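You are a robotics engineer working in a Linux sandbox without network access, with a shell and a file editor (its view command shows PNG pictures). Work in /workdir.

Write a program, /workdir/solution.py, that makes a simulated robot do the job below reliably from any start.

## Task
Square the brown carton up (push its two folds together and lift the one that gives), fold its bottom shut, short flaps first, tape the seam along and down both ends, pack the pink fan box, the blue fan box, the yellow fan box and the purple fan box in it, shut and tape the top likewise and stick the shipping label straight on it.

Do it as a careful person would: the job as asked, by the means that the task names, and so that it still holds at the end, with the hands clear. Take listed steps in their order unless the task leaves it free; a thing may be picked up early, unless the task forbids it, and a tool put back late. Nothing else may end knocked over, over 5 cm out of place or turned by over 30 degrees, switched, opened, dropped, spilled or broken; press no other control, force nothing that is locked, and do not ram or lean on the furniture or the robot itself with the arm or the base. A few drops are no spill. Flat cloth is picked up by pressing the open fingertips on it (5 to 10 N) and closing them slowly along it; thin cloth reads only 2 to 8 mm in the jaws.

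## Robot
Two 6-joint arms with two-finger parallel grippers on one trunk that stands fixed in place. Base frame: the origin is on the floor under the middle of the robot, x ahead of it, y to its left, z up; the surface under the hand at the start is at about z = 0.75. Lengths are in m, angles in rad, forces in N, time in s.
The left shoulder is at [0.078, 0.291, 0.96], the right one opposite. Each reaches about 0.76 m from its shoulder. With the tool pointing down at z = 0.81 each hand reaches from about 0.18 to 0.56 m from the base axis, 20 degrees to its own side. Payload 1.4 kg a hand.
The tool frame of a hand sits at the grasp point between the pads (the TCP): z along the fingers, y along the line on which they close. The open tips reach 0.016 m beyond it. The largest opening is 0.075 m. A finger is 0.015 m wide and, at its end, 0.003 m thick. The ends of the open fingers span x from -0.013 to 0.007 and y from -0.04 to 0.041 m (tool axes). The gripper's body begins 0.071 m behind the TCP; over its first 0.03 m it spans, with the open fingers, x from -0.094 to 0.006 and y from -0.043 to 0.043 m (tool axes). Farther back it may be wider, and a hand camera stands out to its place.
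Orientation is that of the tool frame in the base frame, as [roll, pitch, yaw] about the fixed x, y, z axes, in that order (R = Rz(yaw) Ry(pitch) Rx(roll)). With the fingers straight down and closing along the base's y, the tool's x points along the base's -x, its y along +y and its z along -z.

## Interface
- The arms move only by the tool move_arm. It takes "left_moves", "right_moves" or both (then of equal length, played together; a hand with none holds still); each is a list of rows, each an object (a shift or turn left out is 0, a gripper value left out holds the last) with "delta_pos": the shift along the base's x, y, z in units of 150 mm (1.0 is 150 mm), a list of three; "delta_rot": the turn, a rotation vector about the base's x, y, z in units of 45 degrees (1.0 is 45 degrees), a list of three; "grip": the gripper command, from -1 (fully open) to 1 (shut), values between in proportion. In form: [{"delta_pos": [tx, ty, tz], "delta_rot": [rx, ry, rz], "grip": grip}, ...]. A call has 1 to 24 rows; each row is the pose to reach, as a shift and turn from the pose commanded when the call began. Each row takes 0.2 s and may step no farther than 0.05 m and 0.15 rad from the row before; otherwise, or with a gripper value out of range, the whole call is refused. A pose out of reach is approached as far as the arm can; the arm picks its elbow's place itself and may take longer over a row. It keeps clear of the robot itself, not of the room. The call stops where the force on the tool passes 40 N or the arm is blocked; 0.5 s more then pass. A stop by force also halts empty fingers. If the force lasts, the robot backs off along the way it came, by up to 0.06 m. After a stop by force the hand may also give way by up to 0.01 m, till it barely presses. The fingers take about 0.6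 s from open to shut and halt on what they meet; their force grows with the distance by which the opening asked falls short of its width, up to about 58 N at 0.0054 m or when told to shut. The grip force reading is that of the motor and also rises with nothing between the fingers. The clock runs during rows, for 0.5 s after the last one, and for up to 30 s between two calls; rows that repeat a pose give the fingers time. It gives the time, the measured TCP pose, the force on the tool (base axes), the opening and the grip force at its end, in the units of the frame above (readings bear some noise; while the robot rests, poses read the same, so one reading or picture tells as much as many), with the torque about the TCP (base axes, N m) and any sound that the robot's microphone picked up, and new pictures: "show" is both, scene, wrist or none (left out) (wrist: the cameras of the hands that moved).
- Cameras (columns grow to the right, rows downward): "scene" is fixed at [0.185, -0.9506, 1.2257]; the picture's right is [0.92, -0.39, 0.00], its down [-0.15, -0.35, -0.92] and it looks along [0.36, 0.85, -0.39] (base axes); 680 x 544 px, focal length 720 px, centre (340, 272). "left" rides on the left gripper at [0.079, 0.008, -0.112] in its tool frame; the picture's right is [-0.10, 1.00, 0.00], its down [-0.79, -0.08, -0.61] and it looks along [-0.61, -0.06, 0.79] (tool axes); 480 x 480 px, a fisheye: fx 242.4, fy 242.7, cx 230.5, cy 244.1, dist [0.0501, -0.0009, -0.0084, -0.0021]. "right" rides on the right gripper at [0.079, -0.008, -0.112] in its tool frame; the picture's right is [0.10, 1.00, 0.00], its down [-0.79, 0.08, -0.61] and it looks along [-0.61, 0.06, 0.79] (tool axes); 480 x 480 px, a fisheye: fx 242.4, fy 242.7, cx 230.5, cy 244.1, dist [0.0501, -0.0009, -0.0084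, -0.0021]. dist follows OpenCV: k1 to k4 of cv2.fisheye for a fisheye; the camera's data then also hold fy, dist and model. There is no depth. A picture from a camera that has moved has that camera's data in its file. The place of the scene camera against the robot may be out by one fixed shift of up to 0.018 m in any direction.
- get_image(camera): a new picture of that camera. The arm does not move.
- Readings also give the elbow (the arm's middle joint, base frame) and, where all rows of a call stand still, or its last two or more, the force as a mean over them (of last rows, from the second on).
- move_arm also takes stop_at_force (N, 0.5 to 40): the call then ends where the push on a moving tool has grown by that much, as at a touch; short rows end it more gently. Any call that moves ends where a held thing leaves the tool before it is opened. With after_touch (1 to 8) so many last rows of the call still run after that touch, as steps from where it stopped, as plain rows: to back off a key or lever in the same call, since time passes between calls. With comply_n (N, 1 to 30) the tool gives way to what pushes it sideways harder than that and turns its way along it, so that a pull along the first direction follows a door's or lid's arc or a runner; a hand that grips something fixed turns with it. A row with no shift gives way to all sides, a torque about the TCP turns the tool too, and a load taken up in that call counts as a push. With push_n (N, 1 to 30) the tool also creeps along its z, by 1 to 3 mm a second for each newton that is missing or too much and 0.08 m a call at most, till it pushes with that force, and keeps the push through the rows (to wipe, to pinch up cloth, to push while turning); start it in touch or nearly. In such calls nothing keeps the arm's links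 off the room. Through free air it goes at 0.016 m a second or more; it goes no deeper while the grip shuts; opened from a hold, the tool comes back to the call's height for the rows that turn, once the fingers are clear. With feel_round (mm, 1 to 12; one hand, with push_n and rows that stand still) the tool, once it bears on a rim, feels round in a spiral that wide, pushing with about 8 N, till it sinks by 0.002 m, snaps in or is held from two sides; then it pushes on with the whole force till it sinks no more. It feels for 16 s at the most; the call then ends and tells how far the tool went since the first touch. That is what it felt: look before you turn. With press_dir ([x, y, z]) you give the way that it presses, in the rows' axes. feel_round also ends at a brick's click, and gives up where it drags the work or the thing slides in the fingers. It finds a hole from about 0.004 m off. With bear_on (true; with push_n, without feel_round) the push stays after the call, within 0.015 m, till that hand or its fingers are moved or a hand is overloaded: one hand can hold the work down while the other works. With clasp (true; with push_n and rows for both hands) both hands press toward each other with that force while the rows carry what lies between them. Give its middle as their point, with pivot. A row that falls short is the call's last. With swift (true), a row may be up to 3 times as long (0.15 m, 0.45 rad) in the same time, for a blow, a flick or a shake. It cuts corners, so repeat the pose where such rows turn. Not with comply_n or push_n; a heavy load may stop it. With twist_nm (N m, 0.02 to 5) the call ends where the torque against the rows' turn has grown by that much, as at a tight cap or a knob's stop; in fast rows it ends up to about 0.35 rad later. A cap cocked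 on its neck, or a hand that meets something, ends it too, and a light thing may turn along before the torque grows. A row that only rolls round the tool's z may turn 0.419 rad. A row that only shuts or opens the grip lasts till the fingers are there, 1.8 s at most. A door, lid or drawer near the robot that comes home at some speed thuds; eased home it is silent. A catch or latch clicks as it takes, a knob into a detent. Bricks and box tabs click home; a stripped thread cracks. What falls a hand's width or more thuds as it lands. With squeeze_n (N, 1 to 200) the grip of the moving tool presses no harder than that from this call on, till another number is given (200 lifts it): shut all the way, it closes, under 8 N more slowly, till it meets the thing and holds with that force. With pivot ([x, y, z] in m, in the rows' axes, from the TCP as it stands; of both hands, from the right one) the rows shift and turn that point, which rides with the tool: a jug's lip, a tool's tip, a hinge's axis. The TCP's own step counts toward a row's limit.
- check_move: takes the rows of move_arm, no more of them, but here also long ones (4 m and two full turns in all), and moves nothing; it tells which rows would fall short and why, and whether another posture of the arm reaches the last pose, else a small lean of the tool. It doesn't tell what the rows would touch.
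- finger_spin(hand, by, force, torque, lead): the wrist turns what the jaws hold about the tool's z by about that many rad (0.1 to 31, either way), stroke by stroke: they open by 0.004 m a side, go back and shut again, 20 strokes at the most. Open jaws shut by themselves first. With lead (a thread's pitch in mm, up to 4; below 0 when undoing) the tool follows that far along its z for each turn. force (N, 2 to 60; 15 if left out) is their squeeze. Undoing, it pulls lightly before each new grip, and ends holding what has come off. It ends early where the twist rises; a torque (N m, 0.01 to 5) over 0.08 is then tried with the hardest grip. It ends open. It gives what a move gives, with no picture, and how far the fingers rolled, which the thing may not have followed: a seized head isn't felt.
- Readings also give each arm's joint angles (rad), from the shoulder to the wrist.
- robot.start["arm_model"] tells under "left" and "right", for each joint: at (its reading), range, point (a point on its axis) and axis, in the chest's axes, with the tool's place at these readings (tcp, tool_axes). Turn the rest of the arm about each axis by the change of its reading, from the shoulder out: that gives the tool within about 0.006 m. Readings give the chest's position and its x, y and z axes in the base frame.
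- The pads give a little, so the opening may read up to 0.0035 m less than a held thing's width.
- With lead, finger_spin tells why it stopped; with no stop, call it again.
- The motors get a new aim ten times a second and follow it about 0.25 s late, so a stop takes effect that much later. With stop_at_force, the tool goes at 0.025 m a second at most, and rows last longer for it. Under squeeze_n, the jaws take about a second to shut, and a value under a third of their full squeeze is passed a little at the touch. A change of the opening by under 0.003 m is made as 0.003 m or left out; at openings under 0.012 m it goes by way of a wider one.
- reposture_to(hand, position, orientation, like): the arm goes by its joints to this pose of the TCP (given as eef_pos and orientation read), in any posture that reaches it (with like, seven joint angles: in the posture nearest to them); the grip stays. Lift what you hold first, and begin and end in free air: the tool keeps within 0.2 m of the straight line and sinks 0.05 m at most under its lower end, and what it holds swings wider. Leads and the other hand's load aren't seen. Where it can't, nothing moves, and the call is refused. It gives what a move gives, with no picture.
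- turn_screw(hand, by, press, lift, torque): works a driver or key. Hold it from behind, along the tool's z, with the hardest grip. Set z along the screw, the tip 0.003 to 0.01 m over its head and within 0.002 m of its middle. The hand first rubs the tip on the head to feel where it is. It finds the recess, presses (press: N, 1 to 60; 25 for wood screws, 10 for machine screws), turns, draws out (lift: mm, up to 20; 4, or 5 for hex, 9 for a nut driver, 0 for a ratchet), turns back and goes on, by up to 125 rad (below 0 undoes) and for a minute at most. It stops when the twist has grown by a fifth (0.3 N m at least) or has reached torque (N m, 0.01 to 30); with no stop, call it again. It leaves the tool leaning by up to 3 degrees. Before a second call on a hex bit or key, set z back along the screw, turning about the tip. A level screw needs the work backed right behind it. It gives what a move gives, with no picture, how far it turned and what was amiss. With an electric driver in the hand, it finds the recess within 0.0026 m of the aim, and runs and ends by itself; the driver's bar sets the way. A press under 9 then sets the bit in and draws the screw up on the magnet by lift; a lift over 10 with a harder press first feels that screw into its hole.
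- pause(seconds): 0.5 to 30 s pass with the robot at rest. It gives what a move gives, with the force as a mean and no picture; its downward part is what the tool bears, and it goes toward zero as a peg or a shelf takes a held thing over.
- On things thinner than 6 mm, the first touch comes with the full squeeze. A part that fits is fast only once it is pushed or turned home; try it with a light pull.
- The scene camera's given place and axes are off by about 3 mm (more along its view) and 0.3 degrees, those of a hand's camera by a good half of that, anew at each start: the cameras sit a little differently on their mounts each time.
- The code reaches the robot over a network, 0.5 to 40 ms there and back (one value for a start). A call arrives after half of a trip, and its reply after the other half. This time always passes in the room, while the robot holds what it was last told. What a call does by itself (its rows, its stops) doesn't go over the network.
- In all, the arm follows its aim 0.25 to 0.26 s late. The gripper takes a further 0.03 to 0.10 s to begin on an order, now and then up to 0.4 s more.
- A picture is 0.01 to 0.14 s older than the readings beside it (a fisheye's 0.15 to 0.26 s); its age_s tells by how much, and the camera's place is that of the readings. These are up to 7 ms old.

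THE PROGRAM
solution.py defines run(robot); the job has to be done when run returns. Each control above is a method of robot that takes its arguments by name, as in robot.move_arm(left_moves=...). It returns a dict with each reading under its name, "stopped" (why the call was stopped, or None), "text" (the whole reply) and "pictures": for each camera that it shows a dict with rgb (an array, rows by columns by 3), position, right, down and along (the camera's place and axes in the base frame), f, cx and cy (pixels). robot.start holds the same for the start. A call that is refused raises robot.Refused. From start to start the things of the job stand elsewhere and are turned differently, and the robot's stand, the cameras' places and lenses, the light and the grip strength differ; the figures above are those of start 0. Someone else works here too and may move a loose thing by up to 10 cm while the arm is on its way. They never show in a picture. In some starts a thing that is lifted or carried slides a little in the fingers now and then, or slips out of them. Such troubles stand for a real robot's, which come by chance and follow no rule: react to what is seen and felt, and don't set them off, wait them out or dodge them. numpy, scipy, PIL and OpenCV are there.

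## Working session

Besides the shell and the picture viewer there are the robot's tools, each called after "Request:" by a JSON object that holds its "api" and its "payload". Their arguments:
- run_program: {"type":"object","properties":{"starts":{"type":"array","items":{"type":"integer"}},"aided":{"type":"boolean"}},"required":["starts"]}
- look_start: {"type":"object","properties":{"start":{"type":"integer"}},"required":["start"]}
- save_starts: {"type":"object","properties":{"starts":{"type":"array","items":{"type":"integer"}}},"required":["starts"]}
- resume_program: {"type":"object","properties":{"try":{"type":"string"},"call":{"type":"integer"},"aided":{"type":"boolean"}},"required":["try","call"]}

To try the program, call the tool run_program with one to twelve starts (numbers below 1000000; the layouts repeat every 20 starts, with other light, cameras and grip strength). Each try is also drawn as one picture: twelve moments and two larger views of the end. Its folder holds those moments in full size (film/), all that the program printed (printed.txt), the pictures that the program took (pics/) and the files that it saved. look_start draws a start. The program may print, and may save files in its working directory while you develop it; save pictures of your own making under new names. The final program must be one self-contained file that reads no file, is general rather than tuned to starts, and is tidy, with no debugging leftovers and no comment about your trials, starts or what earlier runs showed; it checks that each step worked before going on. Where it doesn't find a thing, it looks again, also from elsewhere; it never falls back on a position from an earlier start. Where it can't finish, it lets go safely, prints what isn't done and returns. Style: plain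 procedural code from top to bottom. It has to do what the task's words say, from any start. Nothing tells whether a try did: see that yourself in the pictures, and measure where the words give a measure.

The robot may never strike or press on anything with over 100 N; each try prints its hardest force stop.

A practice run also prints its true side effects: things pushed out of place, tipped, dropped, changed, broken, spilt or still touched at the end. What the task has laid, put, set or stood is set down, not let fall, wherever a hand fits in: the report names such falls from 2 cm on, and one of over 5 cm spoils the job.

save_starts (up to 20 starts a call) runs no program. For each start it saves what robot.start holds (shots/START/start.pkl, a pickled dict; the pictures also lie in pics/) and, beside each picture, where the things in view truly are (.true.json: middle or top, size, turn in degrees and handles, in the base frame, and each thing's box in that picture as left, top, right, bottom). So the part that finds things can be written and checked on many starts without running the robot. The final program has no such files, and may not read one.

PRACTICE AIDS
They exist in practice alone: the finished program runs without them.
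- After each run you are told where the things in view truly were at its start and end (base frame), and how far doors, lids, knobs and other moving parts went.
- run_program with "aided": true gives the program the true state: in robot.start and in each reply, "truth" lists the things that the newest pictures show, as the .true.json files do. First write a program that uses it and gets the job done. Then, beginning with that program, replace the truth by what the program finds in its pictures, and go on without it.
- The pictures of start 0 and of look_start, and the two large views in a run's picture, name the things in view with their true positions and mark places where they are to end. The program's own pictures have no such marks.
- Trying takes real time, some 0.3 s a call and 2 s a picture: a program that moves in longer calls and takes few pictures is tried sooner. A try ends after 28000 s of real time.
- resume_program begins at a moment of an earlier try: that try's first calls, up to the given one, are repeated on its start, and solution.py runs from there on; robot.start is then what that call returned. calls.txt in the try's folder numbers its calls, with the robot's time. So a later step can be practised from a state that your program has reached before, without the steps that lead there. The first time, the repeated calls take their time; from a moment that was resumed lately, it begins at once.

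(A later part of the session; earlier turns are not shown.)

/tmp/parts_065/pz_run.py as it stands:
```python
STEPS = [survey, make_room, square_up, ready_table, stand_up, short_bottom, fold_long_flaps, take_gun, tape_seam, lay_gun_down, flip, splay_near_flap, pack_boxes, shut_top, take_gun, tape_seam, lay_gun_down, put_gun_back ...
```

```bash
cd /workdir; wc -l parts/*.py; cat parts/p0_head.py parts/p1_arm.py
```

```text
    61 parts/dev.py
    97 parts/p0_head.py
   425 parts/p1_arm.py
   145 parts/p2_cam.py
   189 parts/p3_see.py
   328 parts/p4_things.py
   178 parts/p5_carton.py
   147 parts/p6_clasp.py
   171 parts/p7_flaps.py
   217 parts/p8_tape.py
   234 parts/p9_pack.py
    96 parts/pa_label.py
    67 parts/pz_run.py
  2355 total
"""Erects a flat carton, tapes its bottom, packs four fan boxes, tapes its top and labels it.

Lengths are in m and forces in N. Joint angles are in rad, all other angles in degrees.
A pose is (position, axes); the pose of a hand is that of the point between its fingertips.
"""
from itertools import product
from types import SimpleNamespace as Record

import cv2
import numpy as np
from scipy import sparse
from scipy.spatial.transform import Rotation

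HANDS = ('left', 'right')
SIDE = {'left': 1, 'right': -1}
OTHER = {'left': 'right', 'right': 'left'}
TABLE = .75
UP = np.array([0, 0, 1.])
NONE = np.zeros(3)
DOWN = np.diag([-1., 1, -1])

BOX = np.array([.125, .05, .04])
FEEDER = np.array([.118, .12, .075])
FLAT_TOP = .013

link = Record(robot=None, reply=None, heard='', work=None, gun_home=None)
arms = {}
things = {}


class Stuck(Exception):
    """A step cannot be finished."""


def attempts(what, count=6):
    """Counts the tries at a step, and gives up after the last one."""
    yield from range(count)
    raise Stuck('failed to ' + what)


# ---------------------------------------------------------------- geometry

def vec(*values):
    return np.array(values, float)


def unit(v):
    return np.asarray(v, float) / np.linalg.norm(v, axis=-1, keepdims=True)


def turned(rotation_vector):
    return cv2.Rodrigues(np.asarray(rotation_vector, float))[0]


def turn_of(R):
    return Rotation.from_matrix(R).as_rotvec()


def sin(angle):
    return np.sin(np.radians(angle))


def cos(angle):
    return np.cos(np.radians(angle))


def Rx(angle):
    c, s = cos(angle), sin(angle)
    return np.array([[1, 0, 0], [0, c, -s], [0, s, c]])


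def Ry(angle):
    c, s = cos(angle), sin(angle)
    return np.array([[c, 0, s], [0, 1, 0], [-s, 0, c]])


def Rz(angle):
    c, s = cos(angle), sin(angle)
    return np.array([[c, -s, 0], [s, c, 0], [0, 0, 1]])


def heading(v):
    return np.degrees(np.arctan2(v[1], v[0]))


def wrapped(angle, period=360):
    return (angle + period / 2) % period - period / 2


def shifted(pose, shift):
    return (pose[0] + shift, *pose[1:])


def block(centre, R, size):
    return np.asarray(centre, float), R, np.asarray(size, float) / 2


# ---------------------------------------------------------------- the arms: kinematics and shape

SHOULDER = {'left': vec(.06, .3, .96), 'right': vec(.06, -.3, .96)}
UPPER, FORE, FORE_BEND, WRIST = .264, .2523, .2402, .0739
TIP = vec(-.001, 0, .016)
HAND = vec(.0442, 0, .1665) + TIP
LOW = vec(-2.5, -1.536, .035, -1.536, -1.536, -2.059)
HIGH = vec(2.5, 2.059, 3.054, 1.536, 1.536, 2.059)
STIFFNESS = vec(80, 80, 80, 10, 10, 10)
MOST_GIVE = .17
SWEEP = vec(.4, .4, .35, .25, .2, .12)
LENS = {hand: vec(.079, .008 * SIDE[hand], -.112) - TIP for hand in HANDS}
WIDEST = .075
APART = .035

FINGER = np.array([(x, thick / 2, z, thick / 2 + .001)
                   for z, back, thick in ((-.003, -.009, .004), (-.016, -.014, .008), (-.031, -.024, .011),
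                                          (-.046, -.036, .015), (-.061, -.052, .019), (-.078, -.082, .022))
                   for x in np.linspace(back, .008 - thick / 2, 2 + int(-back / .025))])
BODY = np.array([(x, y, -.098, .012) for x in (-.069, -.043, -.017) for y in (-.032, .032)]
                + [(-.043, 0, z, .031) for z in (-.121, -.151, -.1825)]
                + [(x, 0, -.134, .01) for x in (0, .025, .05)] + [(.089, 0, -.138, .022)])
FINGERTIPS = np.r_[np.tile(FINGER[:, 2] > -.02, 2), np.zeros(len(BODY) + 17, bool)]
BETWEEN_FINGERS = Record(balls=FINGER * [1, 0, 1, 1])
FIXED = [block([0, 0, .835], np.eye(3), [.33, .86, .07]), block([-.04, 0, 1.2], np.eye(3), [.08, .08, .8])]
TABLE_TOP = block([.6, 0, TABLE - .05], np.eye(3), [1, 3, .1])


def joints_for(hand, p, R):
    """Joint angles for one pose or a stack of poses, and the room (rad) left to the nearest limit."""
    w = p - R @ HAND - SHOULDER[hand]
    yaw = np.arctan2(w[..., 1], w[..., 0])
    c, s = np.cos(yaw)[..., None], np.sin(yaw)[..., None]
    out, side = c * R[..., 0, :] + s * R[..., 1, :], c * R[..., 1, :] - s * R[..., 0, :]
    dip = np.arctan2(-R[..., 2, 2], out[..., 2])
    off_axis = np.hypot(w[..., 0], w[..., 1])
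    r = off_axis - .02 - WRIST * np.cos(dip)
    z = w[..., 2] + WRIST * np.sin(dip)
    d = np.hypot(r, z)
    lift = np.pi / 2 - np.arctan2(z, r) - np.arccos(np.clip((UPPER ** 2 + d * d - FORE ** 2) / (2 * UPPER * d), -1, 1))
    elbow = np.pi + FORE_BEND - np.arccos(np.clip((UPPER ** 2 + FORE ** 2 - d * d) / (2 * UPPER * FORE), -1, 1))
    q = np.stack([yaw, lift, elbow, dip + np.pi / 2 - lift - elbow, np.arcsin(np.clip(side[..., 2], -1, 1)),
                  np.arctan2(side[..., 0], side[..., 1])], -1)
    return q, np.minimum(np.minimum(q - LOW, HIGH - q).min(-1), np.minimum(UPPER + FORE - d, off_axis - .09) * 10)


def hand_at(hand, q):
    """The pose for joint angles, and the Jacobian (rows: shift, turn)."""
    yaw, lift, elbow, pitch, swing, roll = q
    out, side = vec(np.cos(yaw), np.sin(yaw), 0), vec(-np.sin(yaw), np.cos(yaw), 0)
    angles = vec(lift, lift + elbow - FORE_BEND, lift + elbow + pitch, lift + elbow + pitch + np.pi / 2)[:, None]
    upper, fore, ahead, under = np.sin(angles) * out + np.cos(angles) * UP
    joints = SHOULDER[hand] + np.cumsum([NONE, .02 * out, UPPER * upper, FORE * fore, WRIST * ahead, NONE], axis=0)
    z = np.cos(swing) * ahead + np.sin(swing) * side
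    across = np.cos(swing) * side - np.sin(swing) * ahead
    R = np.array([np.cos(roll) * under + np.sin(roll) * across, np.cos(roll) * across - np.sin(roll) * under, z]).T
    p = joints[-1] + R @ HAND
    axes = np.array([UP, side, side, side, -under, z])
    return p, R, np.vstack([np.cross(axes, p - joints).T, axes.T])


def own_weight(q):
    """The torque that the arm's weight puts on each joint."""
    lift, elbow, pitch, swing = q[1:5]
    ahead = lift + elbow + pitch
    wrist = (.855 + .574 * np.cos(swing)) * np.sin(ahead)
    fore = wrist + 4.54 * np.sin(lift + elbow - FORE_BEND)
    return vec(0, fore + 7.46 * np.sin(lift), fore, wrist, .574 * np.sin(swing) * np.cos(ahead), 0)


def error_terms(torque):
    """What the joint readings miss grows with these terms: an offset, flex and backlash."""
    return np.array([np.ones(6), torque, np.tanh(torque / .2)])


def arm_shape(hand, q, opening, load=None):
    """Balls (x, y, z, radius) of the load, fingers, hand, forearm and upper arm for each row of joint angles."""
    yaw, lift, elbow, pitch, swing, roll = np.atleast_2d(q).T[:, :, None]
    out = np.cos(yaw) * [1, 0, 0] + np.sin(yaw) * [0, 1, 0]
    side = np.cos(yaw) * [0, 1, 0] - np.sin(yaw) * [1, 0, 0]

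    def way(angle):
        return np.sin(angle) * out + np.cos(angle) * UP

    root = SHOULDER[hand] + .02 * out
    fore_end = root + UPPER * way(lift) + FORE * way(lift + elbow - FORE_BEND)
    ahead, under = way(lift + elbow + pitch), way(lift + elbow + pitch + np.pi / 2)
    z = np.cos(swing) * ahead + np.sin(swing) * side
    across = np.cos(swing) * side - np.sin(swing) * ahead
    axes = np.stack([np.cos(roll) * under + np.sin(roll) * across, np.cos(roll) * across - np.sin(roll) * under, z], 1)
    own = np.vstack([np.zeros((0, 4)) if load is None else load.balls]
                    + [(FINGER + [0, opening / 2, 0, 0]) * [1, s, 1, 1] for s in (-1, 1)] + [BODY])
    wrist = fore_end + WRIST * ahead
    at = np.concatenate([wrist[:, None] + (own[:, :3] + HAND) @ axes,
                         np.stack([wrist - .05 * under, wrist - .04 * ahead - .02 * under, fore_end], 1),
                         fore_end[:, None] - np.linspace(.045, .245, 6)[:, None] * way(lift + elbow)[:, None],
                         root[:, None] + np.linspace(UPPER, 0, 7)[:, None] * way(lift)[:, None],
                         (root - .02 * out - .05 * UP)[:, None]], 1)
    radius = np.r_[own[:, 3], .033, .03, .037, [.033] * 6, [.038] * 7, .045]
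    return np.concatenate([at, np.broadcast_to(radius[:, None], at.shape[:2] + (1,))], 2)


def gap_to_blocks(balls, blocks):
    gap = np.ones(balls.shape[:-2])
    for centre, R, half in blocks:
        d = np.abs((balls[..., :3] - centre) @ R) - half
        outside = np.sqrt((np.maximum(d, 0) ** 2).sum(-1)) + np.minimum(d.max(-1), 0)
        gap = np.minimum(gap, (outside - balls[..., 3]).min(-1))
    return gap


def gap_between(a, b):
    square = ((a[..., :3] ** 2).sum(-1)[..., :, None] + (b[..., :3] ** 2).sum(-1)[..., None, :]
              - 2 * a[..., :3] @ np.swapaxes(b[..., :3], -1, -2))
    return (np.sqrt(np.maximum(square, 0)) - a[..., :, None, 3] - b[..., None, :, 3]).min((-1, -2))


def gap_to_robot(balls):
    """The gap between an arm and its own links or the trunk."""
    return np.min([gap_to_blocks(balls[:, :-2], FIXED), gap_between(balls[:, :-17], balls[:, -8:]),
                   gap_between(balls[:, :-24], balls[:, -14:-8]) + .01,
                   gap_between(balls[:, -18:-17], balls[:, -14:-8]) + .015], axis=0)


# ---------------------------------------------------------------- the arms: readings and moves

def reading(hand):
    R = Rotation.from_euler('xyz', link.reply[hand + '_orientation']).as_matrix()
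    return np.array(link.reply[hand + '_eef_pos']), R


def strained(hand):
    """The joint angles as read, and the torques that the world puts on the joints."""
    tcp, R = reading(hand)
    q = joints_for(hand, tcp + R @ TIP, R)[0]
    force = felt(hand)
    moment = link.reply[hand + '_moment'] - np.cross(R @ TIP, force)
    return q, hand_at(hand, q)[2].T @ np.r_[force, moment] * (np.linalg.norm(force) > 2)


def read_joints(hand):
    """The joint angles as read, and the terms of their error."""
    q, torque = strained(hand)
    return q, error_terms(own_weight(q) + torque)


def corrected(hand, q, terms):
    """The true pose for joint readings, and the Jacobian."""
    arm = arms[hand]
    p, R, J = hand_at(hand, q + (arm.errors * terms).sum(0))
    tilt = turned(arm.base[3:])
    return SHOULDER[hand] + arm.base[:3] + tilt @ (p - SHOULDER[hand]), tilt @ R, J


def pose(hand):
    return corrected(hand, *read_joints(hand))[:2]


def felt(hand):
    return np.array(link.reply[hand + '_force'], float)


def jaws(hand):
    return link.reply[hand + '_gripper_width']


def holds(hand, load):
    return .7 * load.width <= jaws(hand) < load.width + .006


def shape_now(hand):
    return arm_shape(hand, joints_for(hand, *pose(hand))[0], jaws(hand), arms[hand].load)


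def resync(hand):
    """Works out what a hand is commanded to do from where it is and what it feels."""
    arm = arms[hand]
    q, torque = strained(hand)
    p, R, _ = hand_at(hand, q - torque / STIFFNESS)
    force = -felt(hand) * torque.any() - (arm.load.weight if arm.load else 0) * UP
    arm.sent, arm.goal, arm.trim = (p - R @ TIP, R), (*pose(hand), force), NONE


def connect(robot):
    link.robot, link.reply = robot, robot.start
    things.clear()
    for hand in HANDS:
        arms[hand] = Record(errors=USUAL_ERRORS.copy(), base=USUAL_BASE, mount=np.zeros(6), load=None, taken=None)
        resync(hand)


def aim(hand, p, R, force):
    """The TCP pose to command so that the soft arm stands at a pose, bears its load and exerts a force."""
    arm = arms[hand]
    back = turned(-arm.base[3:])
    q = joints_for(hand, SHOULDER[hand] + back @ (p + arm.trim - SHOULDER[hand] - arm.base[:3]), back @ R)[0]
    wrench = np.r_[force, NONE]
    if arm.load:
        lift = arm.load.weight * UP
        wrench = np.r_[force + lift, np.cross(R @ arm.load.point, force) + np.cross(R @ arm.load.centre, lift)]
    torque = hand_at(hand, q)[2].T @ wrench
    torque = torque / max(1, abs(torque / STIFFNESS).max() / MOST_GIVE)
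    q = q + torque / STIFFNESS - (arm.errors * error_terms(own_weight(q) - torque)).sum(0)
    p, R, _ = hand_at(hand, np.clip(q, LOW + .01, HIGH - .01))
    return p - R @ TIP, R


def commanded_shape(hand, p, R, force=NONE):
    """The arm as it would stand if nothing held it back; the robot keeps these shapes of its arms apart."""
    tcp, R = aim(hand, p, R, force)
    return arm_shape(hand, joints_for(hand, tcp + R @ TIP, R)[0], .02)[0]


def presses(hand):
    return arms[hand].goal[2][2] < -7.5


def room_taken(hand):
    """The balls that the other arm has to keep clear of."""
    if presses(hand):
        return np.vstack([shape_now(hand)[0], commanded_shape(hand, *arms[hand].goal) + [0, 0, 0, .015]])
    return shape_now(hand)[0]


def recover(halted, moved):
    """A stop slackens the arms. A hand that was only holding something down presses on it again."""
    pressing = {hand: arms[hand].goal for hand in halted if hand not in moved and presses(hand)}
    wait(1)
    for hand in halted:
        resync(hand)
    if pressing:
        move(.006, **pressing)


def send(goals, grip=None, show=None, **options):
    """Plays rows of (position, axes, force) for each hand. Tells whether they all ran."""
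    count = len(next(iter(goals.values())))
    for first in range(0, count, 24):
        call, last = dict(options), {}
        for hand, rows in goals.items():
            p0, R0 = arms[hand].sent
            aims = [aim(hand, *row) for row in rows[first:first + 24]]
            jaw = {'grip': float(np.clip(1 - 2 * grip[hand] / WIDEST, -1, 1))} if hand in (grip or {}) else {}
            call[hand + '_moves'] = [dict(jaw, delta_pos=((p - p0) / .15).tolist(),
                                          delta_rot=(turn_of(R @ R0.T) / (np.pi / 4)).tolist()) for p, R in aims]
            last[hand] = aims[-1], rows[first:first + 24][-1]
        if show and first + 24 >= count:
            call['show'] = show
        link.reply = link.robot.move_arm(**call)
        link.heard += link.reply.get('heard') or ''
        for hand in goals:
            arms[hand].sent, arms[hand].goal = last[hand]
        short = [line for line in link.reply['text'].split('\n') if 'out of reach' in line]
        halted = [hand for hand in HANDS if link.reply['stopped'] or any(line.startswith(hand) for line in short)]
        for hand in HANDS:
            if arms[hand].load and not holds(hand, arms[hand].load):
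                arms[hand].load = None
                halted.append(hand)
        if halted:
            recover(halted, goals)
            return False
    return True


def blend(a, b, share):
    return a[0] + (b[0] - a[0]) * share, turned(turn_of(b[1] @ a[1].T) * share) @ a[1], a[2] + (b[2] - a[2]) * share


def stride(a, b, step):
    """The length of the row from one pose to the next, as a share of what is allowed."""
    return max(np.linalg.norm(b[0] - a[0]) / step, np.linalg.norm(turn_of(b[1] @ a[1].T)) / min(.145, .03 + step * 3))


def move(step=.03, hold=0, grip=None, show=None, squeeze=None, **ways):
    """Moves the named hands together along straight lines through poses, each with an optional force to exert."""
    ways = {hand: way if isinstance(way, list) else [way] for hand, way in ways.items()}
    ways = {hand: [arms[hand].goal] + [(*goal, NONE)[:3] for goal in way] for hand, way in ways.items()}
    for hand, way in ways.items():
        if any(joints_for(hand, p, R)[1] < -.15 for p, R, _ in way[1:]):
            raise Stuck('the %s hand cannot reach that far' % hand)
    rows, sent = {hand: [] for hand in ways}, {hand: arms[hand].sent for hand in ways}
    for leg in range(len(next(iter(ways.values()))) - 1):
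        count = 1
        while True:
            part = {hand: [blend(*way[leg:leg + 2], (i + 1) / count) for i in range(count)] for hand, way in ways.items()}
            aims = {hand: [aim(hand, *row) for row in [ways[hand][leg]] + part[hand]] for hand in ways}
            longest = max(stride(a, b, step) for line in aims.values() for a, b in zip(line, line[1:]))
            if longest <= 1 and all(stride(sent[hand], aims[hand][1], .049) <= 1 for hand in ways) or count > 200:
                break
            count = max(count + 1, int(np.ceil(count * longest)))
        for hand in ways:
            rows[hand] += part[hand]
            sent[hand] = aims[hand][-1]
    rows = {hand: line + line[-1:] * hold for hand, line in rows.items()}
    return send(rows, grip, show, **({'squeeze_n': squeeze} if squeeze else {}))


def set_jaws(squeeze=None, **openings):
    return move(grip=openings, squeeze=squeeze, **{hand: arms[hand].goal for hand in openings})


def wait(seconds):
    link.reply = link.robot.pause(seconds=seconds)


def settle(*hands):
    """Makes up for what hands in free air have come to rest off their goals."""
    for _ in range(3):
        off = {hand: arms[hand].goal[0] - pose(hand)[0] for hand in hands}
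        off = {hand: miss for hand, miss in off.items() if .0015 < np.linalg.norm(miss) < .02}
        if not off:
            return
        for hand in off:
            arms[hand].trim = np.clip(arms[hand].trim + off[hand] * .8, -.01, .01)
        move(**{hand: arms[hand].goal for hand in off})


def behind(hand, goal=None):
    return np.linalg.norm((goal or arms[hand].goal)[0] - pose(hand)[0])


def route(hand, goal, blocks, opening):
    """A clear way to a pose as rows of joint angles, found by growing two random trees toward each other."""
    ends = np.array([joints_for(hand, *end[:2])[0] for end in (arms[hand].goal, goal)])
    neighbour = room_taken(OTHER[hand])

    def gaps(q):
        balls = arm_shape(hand, q, opening, arms[hand].load or BETWEEN_FINGERS)
        wrist_out = np.sin(q[:, 1:4].cumsum(1) - [0, FORE_BEND, 0]) @ [UPPER, FORE, WRIST]
        return np.min([gap_to_blocks(balls, blocks + [TABLE_TOP]), gap_between(balls, neighbour) - .015,
                       gap_to_robot(balls) + .008, wrist_out - .07], axis=0)

    def line(a, b):
        return np.linspace(a, b, int(np.linalg.norm((b - a) * SWEEP) / .015) + 2)

    def clear(a, b):
        q = line(a, b)
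        away = np.linalg.norm((q[:, None] - ends) * SWEEP, axis=2)
        return (gaps(q) > np.minimum(room, (at_ends + .15 * away).min(1) - .004)).all()

    at_ends, room = gaps(ends), .02
    if clear(*ends):
        return line(*ends)
    chance = np.random.default_rng(0)
    trees, found = [[[ends[0]]], [[ends[1]]]], []
    for n in range(2000):
        room = room if found else np.interp(n, [300, 1500], [.02, .004])
        mine, theirs = trees[n % 2], trees[1 - n % 2]
        way = mine[int(len(mine) * chance.random() ** 2)]
        q = way[-1] + (ends[1 - n % 2] - way[-1]) * chance.random() / 2
        q = q + chance.normal(0, chance.choice([.02, .05, .09]), 6) / SWEEP
        q = np.clip(q, LOW + [0, 0, .5, .08, .15, .08], HIGH - [0, 0, .1, .08, .15, .08])
        if clear(way[-1], q):
            mine.append(way + [q])
            for rest in sorted(theirs, key=lambda other: np.linalg.norm((other[-1] - q) * SWEEP))[:3]:
                if clear(q, rest[-1]):
                    found.append((mine[-1] + rest[::-1])[::1 - 2 * (n % 2)])
        if len(found) > 12:
            break
    if not found:
        raise Stuck('there is no clear way for the %s hand' % hand)
    best = min(found, key=lambda way: np.linalg.norm(np.diff(way, axis=0) * SWEEP, axis=1).sum())
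    return np.vstack([best[:1]] + [line(a, b)[1:] for a, b in zip(best, best[1:])])


def travel(hand, goal, opening=None, step=.04, blocks=None):
    """Takes a hand through free air to a pose, around all that is known to stand about. It halts if its load slips."""
    load = arms[hand].load
    for _ in attempts('move the %s arm' % hand, 3):
        q = route(hand, goal, obstacles() if blocks is None else blocks, max(jaws(hand), opening or 0))
        fine = [(*hand_at(hand, a + (b - a) * s)[:2], NONE) for a, b in zip(q, q[1:]) for s in (0, .33, .67)]
        fine.append((*goal[:2], NONE))
        if arms[hand].goal[2].any():
            move(**{hand: arms[hand].goal[:2]})
        rows = fine[:1]
        for now, then in zip(fine[1:], fine[2:]):
            if stride(rows[-1], then, step) > .95:
                rows.append(now)
        if send({hand: rows + fine[-1:]}, None if opening is None else {hand: opening}):
            if load or behind(hand) < .02:
                return
            recover([hand], [hand])
        if arms[hand].load is not load:
            return


def option(hand, poses, blocks, opening=0., load=None, **details):
    """One way of using a hand: its poses, its balls in them, and the room (m) that they leave it."""
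    q, room = joints_for(hand, np.array([p[0] for p in poses]), np.array([p[1] for p in poses]))
    choice = Record(hand=hand, poses=poses, opening=opening, room=(room.min() - .04) / 8, balls=None, bonus=0)
    vars(choice).update(details)
    if choice.room > 0:
        choice.balls = balls = arm_shape(hand, q, opening, load)
        choice.room = min(choice.room, gap_to_blocks(balls, blocks).min(), gap_to_blocks(balls[:, -30:], [TABLE_TOP]).min())
    if choice.room > 0:
        wrist = gap_to_blocks(balls[:, -17:-16], blocks + [TABLE_TOP]).min() - .015
        choice.room = min(choice.room, wrist, gap_to_robot(balls).min())
    return choice


def merit(choice):
    return min(choice.room, .03) + choice.bonus


def ranked(choices):
    return sorted((choice for choice in choices if choice.room > 0), key=merit, reverse=True)


def pairings(lefts, rights, most=40):
    """Ways of using both hands at once that keep the arms apart."""
    pairs = []
    for left, right in product(ranked(lefts)[:most], ranked(rights)[:most]):
        both = min(len(left.poses), len(right.poses))
        apart = gap_between(left.balls[:both, -30:], right.balls[:both, -30:]).min() - APART
        pairs.append(Record(left=left, right=right, room=min(left.room, right.room, apart),
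                            bonus=left.bonus + right.bonus + (min(left.room, .03) + min(right.room, .03)) / 10))
    return pairs


def best_of(choices, what):
    for choice in ranked(choices):
        return choice
    raise Stuck('there is no room to ' + what)
```

```bash
cd /workdir; cat parts/p8_tape.py
```

```text
# ---------------------------------------------------------------- the tape gun

ROLLER = .0125
GUN_BALLS = np.array([(x, y, z, .013) for x, y in ((0, 0), (-.012, .015), (-.04, 0), (-.07, 0)) for z in (-.016, .016)]
                     + [(*(ROLL_AT + .027 * Rz(angle)[:, 0]), .03) for angle in range(0, 360, 60)]
                     + [(x, .034, 0, .017) for x in (-.22, -.255, -.29)])


def gun_load(lean, turn, tilt=0):
    R = Rx(-tilt) @ Ry(-lean) @ Rz(turn) @ DOWN
    pads = vec(-.187, .034, -.004) if turn else vec(-.205 + lean / 2000, .034, 0)
    return Record(lean=lean, **vars(load_of((pads + R @ TIP, R), GUN_BALLS, 4.3, vec(-.12, .05, 0), HANDLE[1])))


def gun_over(carton, y, z, slope, x=0.):
    """The gun with its roller y along the seam and z over the shut flaps, and its handle rising at a slope."""
    return carton.at + carton.R @ [x, y, HINGE[FAR] + .002 + z], carton.R @ Rz(-90) @ Ry(slope) @ Rx(90)


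END = HALF[1] + .002 + ROLLER
TAIL = .052
TAPE_WAY = ((-END - .008, -TAIL, 87), (-END - .02, .025, 85), (-.05, ROLLER, 70), (0, ROLLER, 55), (.05, ROLLER, 46),
            (.1, ROLLER, 38), (END, ROLLER, 36), (END, -TAIL, 36), (END, -TAIL, 58), (END + .015, -TAIL, 36))


def gun_grasps(turn, spots):
    blocks = obstacles('gun')
    options = [grasp_option('right', gun_load(lean, turn), spots, blocks, AROUND_HANDLE)
               for lean in ((20, 14) if turn else (25, 15, 5))]
    if turn or ranked(options):
        return options
    return [grasp_option('right', gun_load(lean, 0, tilt), spots, blocks, AROUND_HANDLE) for lean, tilt in ((25, 14), (-3, 0))]


def parking_spot(gun, places, turns):
    """The best of these places to move the gun to, where the hand can then take it with each of these turns."""
    blocks, spots = obstacles('gun') + reserved(), []
    for place in places:
        spot = gun_lying(*place)
        spot.room, spot.bonus = room_for(spot, blocks), -spot.at[1] / 20
        for turn, where in [(turn, [spot]) for turn in turns] + [(0, [gun, spot])]:
            if spot.room > 0:
                spot.room = min(spot.room, max(choice.room for choice in gun_grasps(turn, where)))
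        spots.append(spot)
    return best_of(spots, 'move the gun')


def move_gun(spot):
    relocate('gun', best_of(gun_grasps(0, [things['gun'], spot]), 'grip the gun'))


def ready_gun():
    """Turns the gun on the table till the hand can take it the other way round, as taping needs."""
    for _ in attempts('turn the gun'):
        gun = things['gun']
        if gap_of(gun.blocks, reserved()) > -.01 and ranked(gun_grasps(180, [gun])):
            return
        move_gun(parking_spot(gun, product(np.arange(.22, .52, .02), np.arange(-.68, -.42, .02), range(30, 91, 10)), [180]))


def lean_on_gun(expected):
    """The gun may sag between the pads. How far the hand leans on it then shows in the size of the roll."""
    view, = snap('right')
    view.balls = view.balls[:0]

    def roll_face(x):
        p, grasp = gun_load(x[0], 180).grasp
        R = view.tool[1] @ grasp.T
        return [drum(view.tool[0] + R @ (ROLL_AT + [x[1], x[2], .025] - p), R, ROLL, 0)]

    x, match = fit(roll_face, [vec(expected, 0, 0)], [3, .003, .002], [view], [evidence(view, GUN_COLOURS)])
    keep('inhand', [view]); say('lean', expected, I(x * [1, 1000, 1000]), '%.2f' % match, true_gun())  # dev
    return x[0] if match > .8 and abs(x[0] - expected) > 3 else expected


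def take_gun():
    """Brings the gun to the carton's right end. Where it has slid in the fingers, it is laid down and taken anew."""
    for tries in attempts('take the gun'):
        ready_gun()
        choice = best_of(gun_grasps(180, [things['gun']]), 'grip the gun')
        if fetch('gun', choice, holding(choice.grip, *gun_over(things['carton'], *TAPE_WAY[1]))):
            lean = lean_on_gun(choice.grip.lean)
            arms['right'].load = arms['right'].taken.grip = gun_load(lean, 180)
            if abs(lean - choice.grip.lean) < 10 + 3 * tries:
                return
            put_back('right')


def gun_hand(*place):
    return holding(arms['right'].taken.grip, *gun_over(things['carton'], *place))


def roll(*steps):
    """Moves the gun through (y, z, slope, push along the seam, push down)."""
    way = [(*gun_hand(y, z, slope), things['carton'].R @ [0, along, -down]) for y, z, slope, along, down in steps]
    if arms['right'].load:
        move(.008, right=way)
    if not arms['right'].load or behind('right', way[-1]) > .035:
        raise Stuck('the gun is off its way')
    lag(I(np.array(steps[-1]) * [1000, 1000, 1, 1, 1]), true_gun())  # dev


def roll_on_end(side, slope, start, stop):
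    """Rolls up or down an end wall, again and harder unless tape is heard to come off the roll."""
    for tries in attempts('make the tape stick', 3):
        push = -side * (5.5 + tries)
        roll((side * END, start, slope, 0, 0))
        roll((side * END, start, slope, push, 0))
        link.heard = ''
        roll((side * END, stop, slope, push, .5 + side))
        if 'rip' in link.heard:
            return


def holding_options():
    """The left fingertips on the far flap, where they steady the carton and let the gun pass, and the arm is stiff."""
    carton, load = things['carton'], arms['right'].load
    gun = option('right', [gun_hand(*place) for place in TAPE_WAY[2:]], [], load.width, load)
    passing = np.array([commanded_shape('right', *at) for at in gun.poses])
    for along, turn, lean, twist in product((-.02, .01, .03, .055, .085), (-123, -131, -140, -150), (44, 52, 60, 68), (0, 30, 60)):
        at = carton.at + carton.R @ [.066, along, HINGE[FAR] + .008], carton.R @ Rz(turn) @ Ry(-lean) @ Rz(twist) @ DOWN
        choice = option('left', [shifted(at, .025 * UP), at, (*at, -12 * UP)], obstacles('carton'))
        if choice.room > 0:
            choice.room = min(choice.room, gap_between(choice.balls[1], gun.balls).min(),
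                              gap_between(commanded_shape('left', *choice.poses[2]), passing).min() - APART)
            give = np.linalg.norm(aim('left', *choice.poses[2])[0] - aim('left', *at, NONE)[0])
            choice.bonus = -2 * max(give - .085, 0) - .6 * max(along, 0)
            choice.hold = I(along, 1000), turn, lean, twist, I(give, 1000)  # dev
            yield choice


def steady_carton():
    """The left hand leaves the seam to the gun and presses on the far flap."""
    hold = best_of(holding_options(), 'steady the carton')
    say('hold', hold.hold, I(hold.room, 1000))  # dev
    move(.015, left=[arms['left'].goal[:2], shifted(arms['left'].goal[:2], things['carton'].R @ [0, .025, .02])])
    lag('off')  # dev
    move(.015, grip={'left': .002}, left=hold.poses[0])
    for tries in attempts('steady the carton', 3):
        if all(move(.01, left=(*hold.poses[1], -force * UP)) for force in (0, 6, 12 - 2 * tries)):
            return


def tape_seam():
    """Rolls the tape up the right end, along the seam and down the left end, and tips the gun there to cut it."""
    roll((*TAPE_WAY[0], 0, 0))
    roll_on_end(-1, 87, -TAIL, -.012)
    roll((-END - .002, -.008, 87, 0, 0), (-END - .002, .025, 82, 0, 0), (-END + .025, .025, 70, 0, 0),
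         (-END + .025, ROLLER, 70, 0, 0), (-END + .025, ROLLER, 70, 0, 3))
    roll((-END + .025, ROLLER, 70, 0, 9), (-END + .035, ROLLER, 73, 0, 9))
    steady_carton()
    roll((-.05, ROLLER, 70, 0, 8), (0, ROLLER, 55, 0, 7), (END - .021, ROLLER, 38, 0, 7))
    roll((END - .019, ROLLER, 38, 0, 0), (END + .004, ROLLER, 38, 0, 0), (END + .004, -.02, 36, 0, 0))
    roll_on_end(1, 36, -.02, -TAIL)
    for slope in (45, 55, 62):
        roll((END + max(0, .024 * sin(slope) - .011 * cos(slope) - ROLLER), -TAIL, slope, -4, 1))
    roll((END + .004, -TAIL, 55, 0, 0), (*TAPE_WAY[-1], 0, 0))


def lay_gun_down():
    move(.015, left=[arms['left'].goal[:2], shifted(arms['left'].goal[:2], .03 * UP)])
    move(.015, right=gun_hand(END + .015, .03, 45, -.06))
    lag('free')  # dev
    put_back('right')


def taped(views, points):
    """The share of the points at which some view shows tape."""
    return np.any([sampled(view, cv2.dilate(evidence(view, ['orange']), np.ones((5, 5))), points) > .3 for view in views], 0).mean()


def check_tape():
    """Looks for the tape along the seam and down both ends of the carton."""
    def strip(ys, depths):
        return carton.at + np.array(list(product((-.008, .008), ys, HINGE[FAR] - depths))) @ carton.R.T

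    views = see_carton()
    carton = things['carton']
    link.robot.get_image(camera='scene'); say('tape seam', I(taped(views, strip(np.linspace(-.11, .11, 16), vec(-.002))), 100))  # dev
    if taped(views, strip(np.linspace(-.11, .11, 16), vec(-.002))) < .85:
        raise Stuck('the tape does not cover the seam')
    for hand in HANDS:
        end, views = strip([SIDE[hand] * (HALF[1] + .002)], np.linspace(.006, .034, 8)), []
        for _ in attempts('tape the %s end of the carton' % hand, 3):
            views += look(hand, strip(SIDE[hand] * vec(.04, .12), vec(0, .03)), views, 45, SIDE[hand] * carton.R[:, 1])
            keep('taped', views, end); say('tape', hand, I(taped(views, end), 100))  # dev
            if taped(views, end) > .8:
                break


def seal():
    """Tapes the flaps that the left hand holds down. Where it has had to let go, they are folded again first."""
    if not presses('left'):
        to_work(6)
        fold_long_flaps()
    see_carton()
    take_gun()
    tape_seam()
    lay_gun_down()
    check_tape()


def put_gun_back():
    home = link.gun_home.place
    for _ in attempts('put the gun back'):
        gun = things['gun']
        if np.linalg.norm(gun.blocks[0][0] - link.gun_home.blocks[0][0]) < .035 and abs(wrapped(gun.place[2] - home[2])) < 22:
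            return
        spots = []
        for x, y, turn in product((0, -.02, .02), (0, -.02, .02), (0, -10, 10, -20, 20)):
            spot = gun_lying(*(link.gun_home.blocks[0][0] + Rz(home[2] + turn) @ (HANDLE_AT - ROLL_AT))[:2] + [x, y], home[2] + turn)
            spot.room = min(max(choice.room for choice in gun_grasps(0, [gun, spot])), gap_of(spot.blocks, obstacles('gun')), .01)
            spot.bonus = -np.hypot(x, y) / 5 - abs(turn) / 3000
            spots.append(spot)
        move_gun(best_of(spots, 'put the gun back'))
```

```bash
cd /workdir; cat parts/pa_label.py parts/pz_run.py; cat mk.py
```

```text
# ---------------------------------------------------------------- the label

PINCH = .015
DROOP = 17
LABEL_BALLS = np.array([(*(Ry(DROOP) @ [x, y, 0] - [.04, 0, 0]), .012) for x in (0, .03, .06, .09) for y in (-.03, 0, .03)])


def label_grip(at, R, slant, side, lean, back=0., up=0.):
    """Fingers above and below the near end of a label, coming in at a slant and bending that end up by a lean."""
    return at + R @ [PINCH - LABEL[0] / 2 - back, -.02 * sin(slant), up], R @ Ry(lean) @ Rz(slant) @ Ry(90) @ Rz(90 * side)


def label_plan():
    """A way to take the label that also lets the hand lay it along the seam, in the middle of a long flap."""
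    label, carton, plans = things['label'], things['carton'], []
    blocks = obstacles('label') + label.blocks[:1]
    for grip in product(range(-45, 46, 15), (1, -1)):
        picks = [option('right', [label_grip(label.at, label.R, *grip, lean, back * cos(lean / 2), back * sin(lean / 2) + .002)
                                  for back in (.03, 0)], blocks, .04, lean=lean, bonus=-lean / 1000)
                 for lean in range(0, 51, 5)]
        lays = []
        for flap, way, lean in product((-1, 1), (-1, 1), range(20, 51, 5)):
            spot = carton.at + carton.R @ [flap * .04, 0, HINGE[FAR] + .002], carton.R @ Rz(90 * way)
            steps = ((lean - 15, 0, .1), (lean - 15, -lean / 4000, .097 * sin(lean)), (lean - 8, -lean / 10000, lean / 1100),
                     (lean, 0, .008), (lean, 0, .012), (lean, .04, .02))
            lays.append(option('right', [label_grip(*spot, *grip, *step) for step in steps], blocks, .002, spot=spot, lean=lean,
                               bonus=-lean / 1000))
        plans += [Record(pick=pick, lay=lay, grip=grip, room=min(pick.room, lay.room, .004),
                         bonus=pick.bonus + lay.bonus - abs(grip[0]) / 3000)
                  for pick, lay in product(ranked(picks), ranked(lays))]
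    return best_of(plans, 'handle the label')


def see_label(at, R, views):
    """How far a label that is about at this pose is turned from it, or None if there is none."""
    x, match = fit(lambda x: [solid(block(at + [x[0], x[1], 0], Rz(x[2]) @ R, LABEL))], [NONE], [.004, .004, 4],
                   views, [whiteness(view) for view in views], vec(.02, .02, 20))
    keep('label', views, (at, R)); say('label', I(x * [1000, 1000, 1]), '%.2f' % match, *[I(DEV.T['shipping label'][k], f) for k, f in (('centre', 1000), ('yaw', 1), ('tilt', 1), ('foot_top_z', 1000)) if 'shipping label' in DEV.T])  # dev
    return x[2] if match > .5 else None


def take_label():
    """Peels the label off its feeder and brings it over the carton."""
    for _ in attempts('take the label', 4):
        rest('left')
        look('right', corners_of(things['label'].blocks[1]), (), 70)
        label, plan = find_again('label', 'right'), label_plan()
        say('plan', plan.grip, plan.pick.lean, plan.lay.lean, I(plan.lay.spot[0], 1000), I(plan.room, 1e4))  # dev
        travel('right', plan.pick.poses[0], opening=.04)
        settle('right')
        move(.008, right=plan.pick.poses[1])
        settle('right')
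        set_jaws(squeeze=20, right=0)
        move(.006, right=label_grip(label.at, label.R, *plan.grip, plan.pick.lean, .01, .1))
        arms['right'].load = load_of(label_grip(NONE, np.eye(3), *plan.grip, 0), LABEL_BALLS, 0, NONE, -.001)
        travel('right', plan.lay.poses[0], step=.02)
        settle('right')
        R = plan.lay.spot[1] @ Ry(plan.lay.lean - 15 + DROOP)
        at = plan.lay.poses[0][0] - R @ label_grip(NONE, np.eye(3), *plan.grip, 0)[0]
        if see_label(at, R, look('left', corners_of(block(at, R, LABEL)), (), 55)) is not None:
            return plan.lay
        arms['right'].load = None


def stick_label():
    """Lays the label down from its far end on, and draws the fingers out from under its near end."""
    lay = take_label()
    move(.008, right=lay.poses[1])
    move(.004, right=lay.poses[2:4])
    arms['right'].load = None
    move(grip={'right': .013}, hold=3, right=lay.poses[4])
    move(.004, right=lay.poses[5])
    rest('left')
    smooth_label(*lay.spot)


def smooth_label(at, R):
    """Presses the whole label down with the fingertips, and looks whether it sits straight."""
    spots = [at + R @ [x, 0, 0] for x in np.linspace(.05, -.05, 9)]
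    dabs = best_of((option('right', [(spot, R @ Ry(lean) @ Rz(turn) @ DOWN) for spot in spots], obstacles('carton'), .05,
                           bonus=-abs(lean) / 1000) for lean, turn in product((0, -10, 10, -20, 20), (0, 180))),
                   'smooth the label').poses
    travel('right', shifted(dabs[0], .03 * UP), opening=.015)
    settle('right')
    for opening in (.015, .05):
        move(grip={'right': opening}, hold=2, right=shifted(dabs[0], .015 * UP))
        move(.012, right=[step for dab in dabs for step in (shifted(dab, .012 * UP), dab, (*dab, -12 * UP), (*dab, -12 * UP),
                                                            shifted(dab, .012 * UP))])
    move(right=shifted(dabs[-1], .05 * UP))
    askew = see_label(at, R, look_around(corners_of(block(at, R, LABEL)), 70))
    note('labelled')  # dev
    rest(*HANDS)
    if askew is None or abs(askew) > 8:
        raise Stuck('the label does not sit straight on the carton')


# ---------------------------------------------------------------- the job

STEPS = (('find the things', survey),
         ('make room on the table', make_room),
         ('square the carton up', square_up),
         ('lay the tape gun ready', ready_table),
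         ('stand the carton on its head', stand_up),
         ('fold the short bottom flaps', short_bottom),
         ('fold the long bottom flaps', fold_long_flaps),
         ('tape the bottom', seal),
         ('turn the carton upright', flip),
         ('open its top wide', splay_near_flap),
         ('pack the fan boxes', pack_boxes),
         ('shut the top', shut_top),
         ('tape the top', seal),
         ('put the tape gun back', put_gun_back),
         ('stick the label on', stick_label))


def let_go():
    """Eases both hands off, sets down what they hold, takes them clear and looks how things stand."""
    for hand in HANDS:
        p, R = pose(hand)
        move(.01, **{hand: (p, R)})
        if not arms[hand].taken:
            arms[hand].load = None
            set_jaws(**{hand: max(jaws(hand), .02)})
        way = [(p - .02 * R[:, 2] + height * UP, R) for height in (.02, .05, .08)]
        move(.01, **{hand: way[:1] + [at for at in way[1:] if option(hand, [at], []).room > 0]})
    for hand in HANDS:
        if arms[hand].taken:
            put_back(hand)
        rest(hand)
    if opened():
        see_carton(flaps=[side for side, angle in enumerate(things['carton'].upper) if side in (FAR, NEAR) or angle < 85])
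    find_loose_things()


def succeeds(step):
    try:
        step()
    except (Stuck, link.robot.Refused) as trouble:
        print('Trouble:', trouble)
        say('TROUBLE', trouble, where(trouble))  # dev
        return False
    return True


def carry_out(step):
    for _ in range(3):
        if succeeds(step):
            return True
        succeeds(let_go)
    return False


def run(robot):
    connect(robot)
    undone = [what for what, _ in STEPS]
    for what, step in STEPS:
        if carry_out(step):
            undone.remove(what)
        elif step is not put_gun_back:
            break
    print('Not done: ' + ', '.join(undone) if undone else 'The carton is packed, taped and labelled.')
#!/usr/bin/env python3
"""mk.py final | mk.py LAST [RUN FIRST] [extra.py]: builds solution.py; prints the resume call"""
import sys,glob,pickle
a=sys.argv[1:]; extra=[x for x in a if x.endswith('.py')]; a=[x for x in a if not x.endswith('.py')]
s=''.join(open(f).read() for f in sorted(glob.glob('/workdir/parts/p*.py')))
if a[0]=='final': s=''.join(l for l in s.splitlines(True) if not l.rstrip().endswith('# dev'))
else:
    run=glob.glob(f'/workdir/runs/{a[1]}*' if '_' not in a[1] else f'/workdir/runs/{a[1]}')[0].split('/')[-1] if len(a)>1 else None
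    s+=open('/workdir/parts/dev.py').read()+''.join(open(f).read() for f in extra)+f"RESUME={run!r}; FIRST={a[2] if run else 0}; LAST={a[0]}\n"
    if run: print('resume',run,'call',pickle.load(open(f'/workdir/runs/{run}/c_{a[2]}.pkl','rb'))[2]['calls'])
compile(s,'solution.py','exec'); open('/workdir/solution.py','w').write(s)
```

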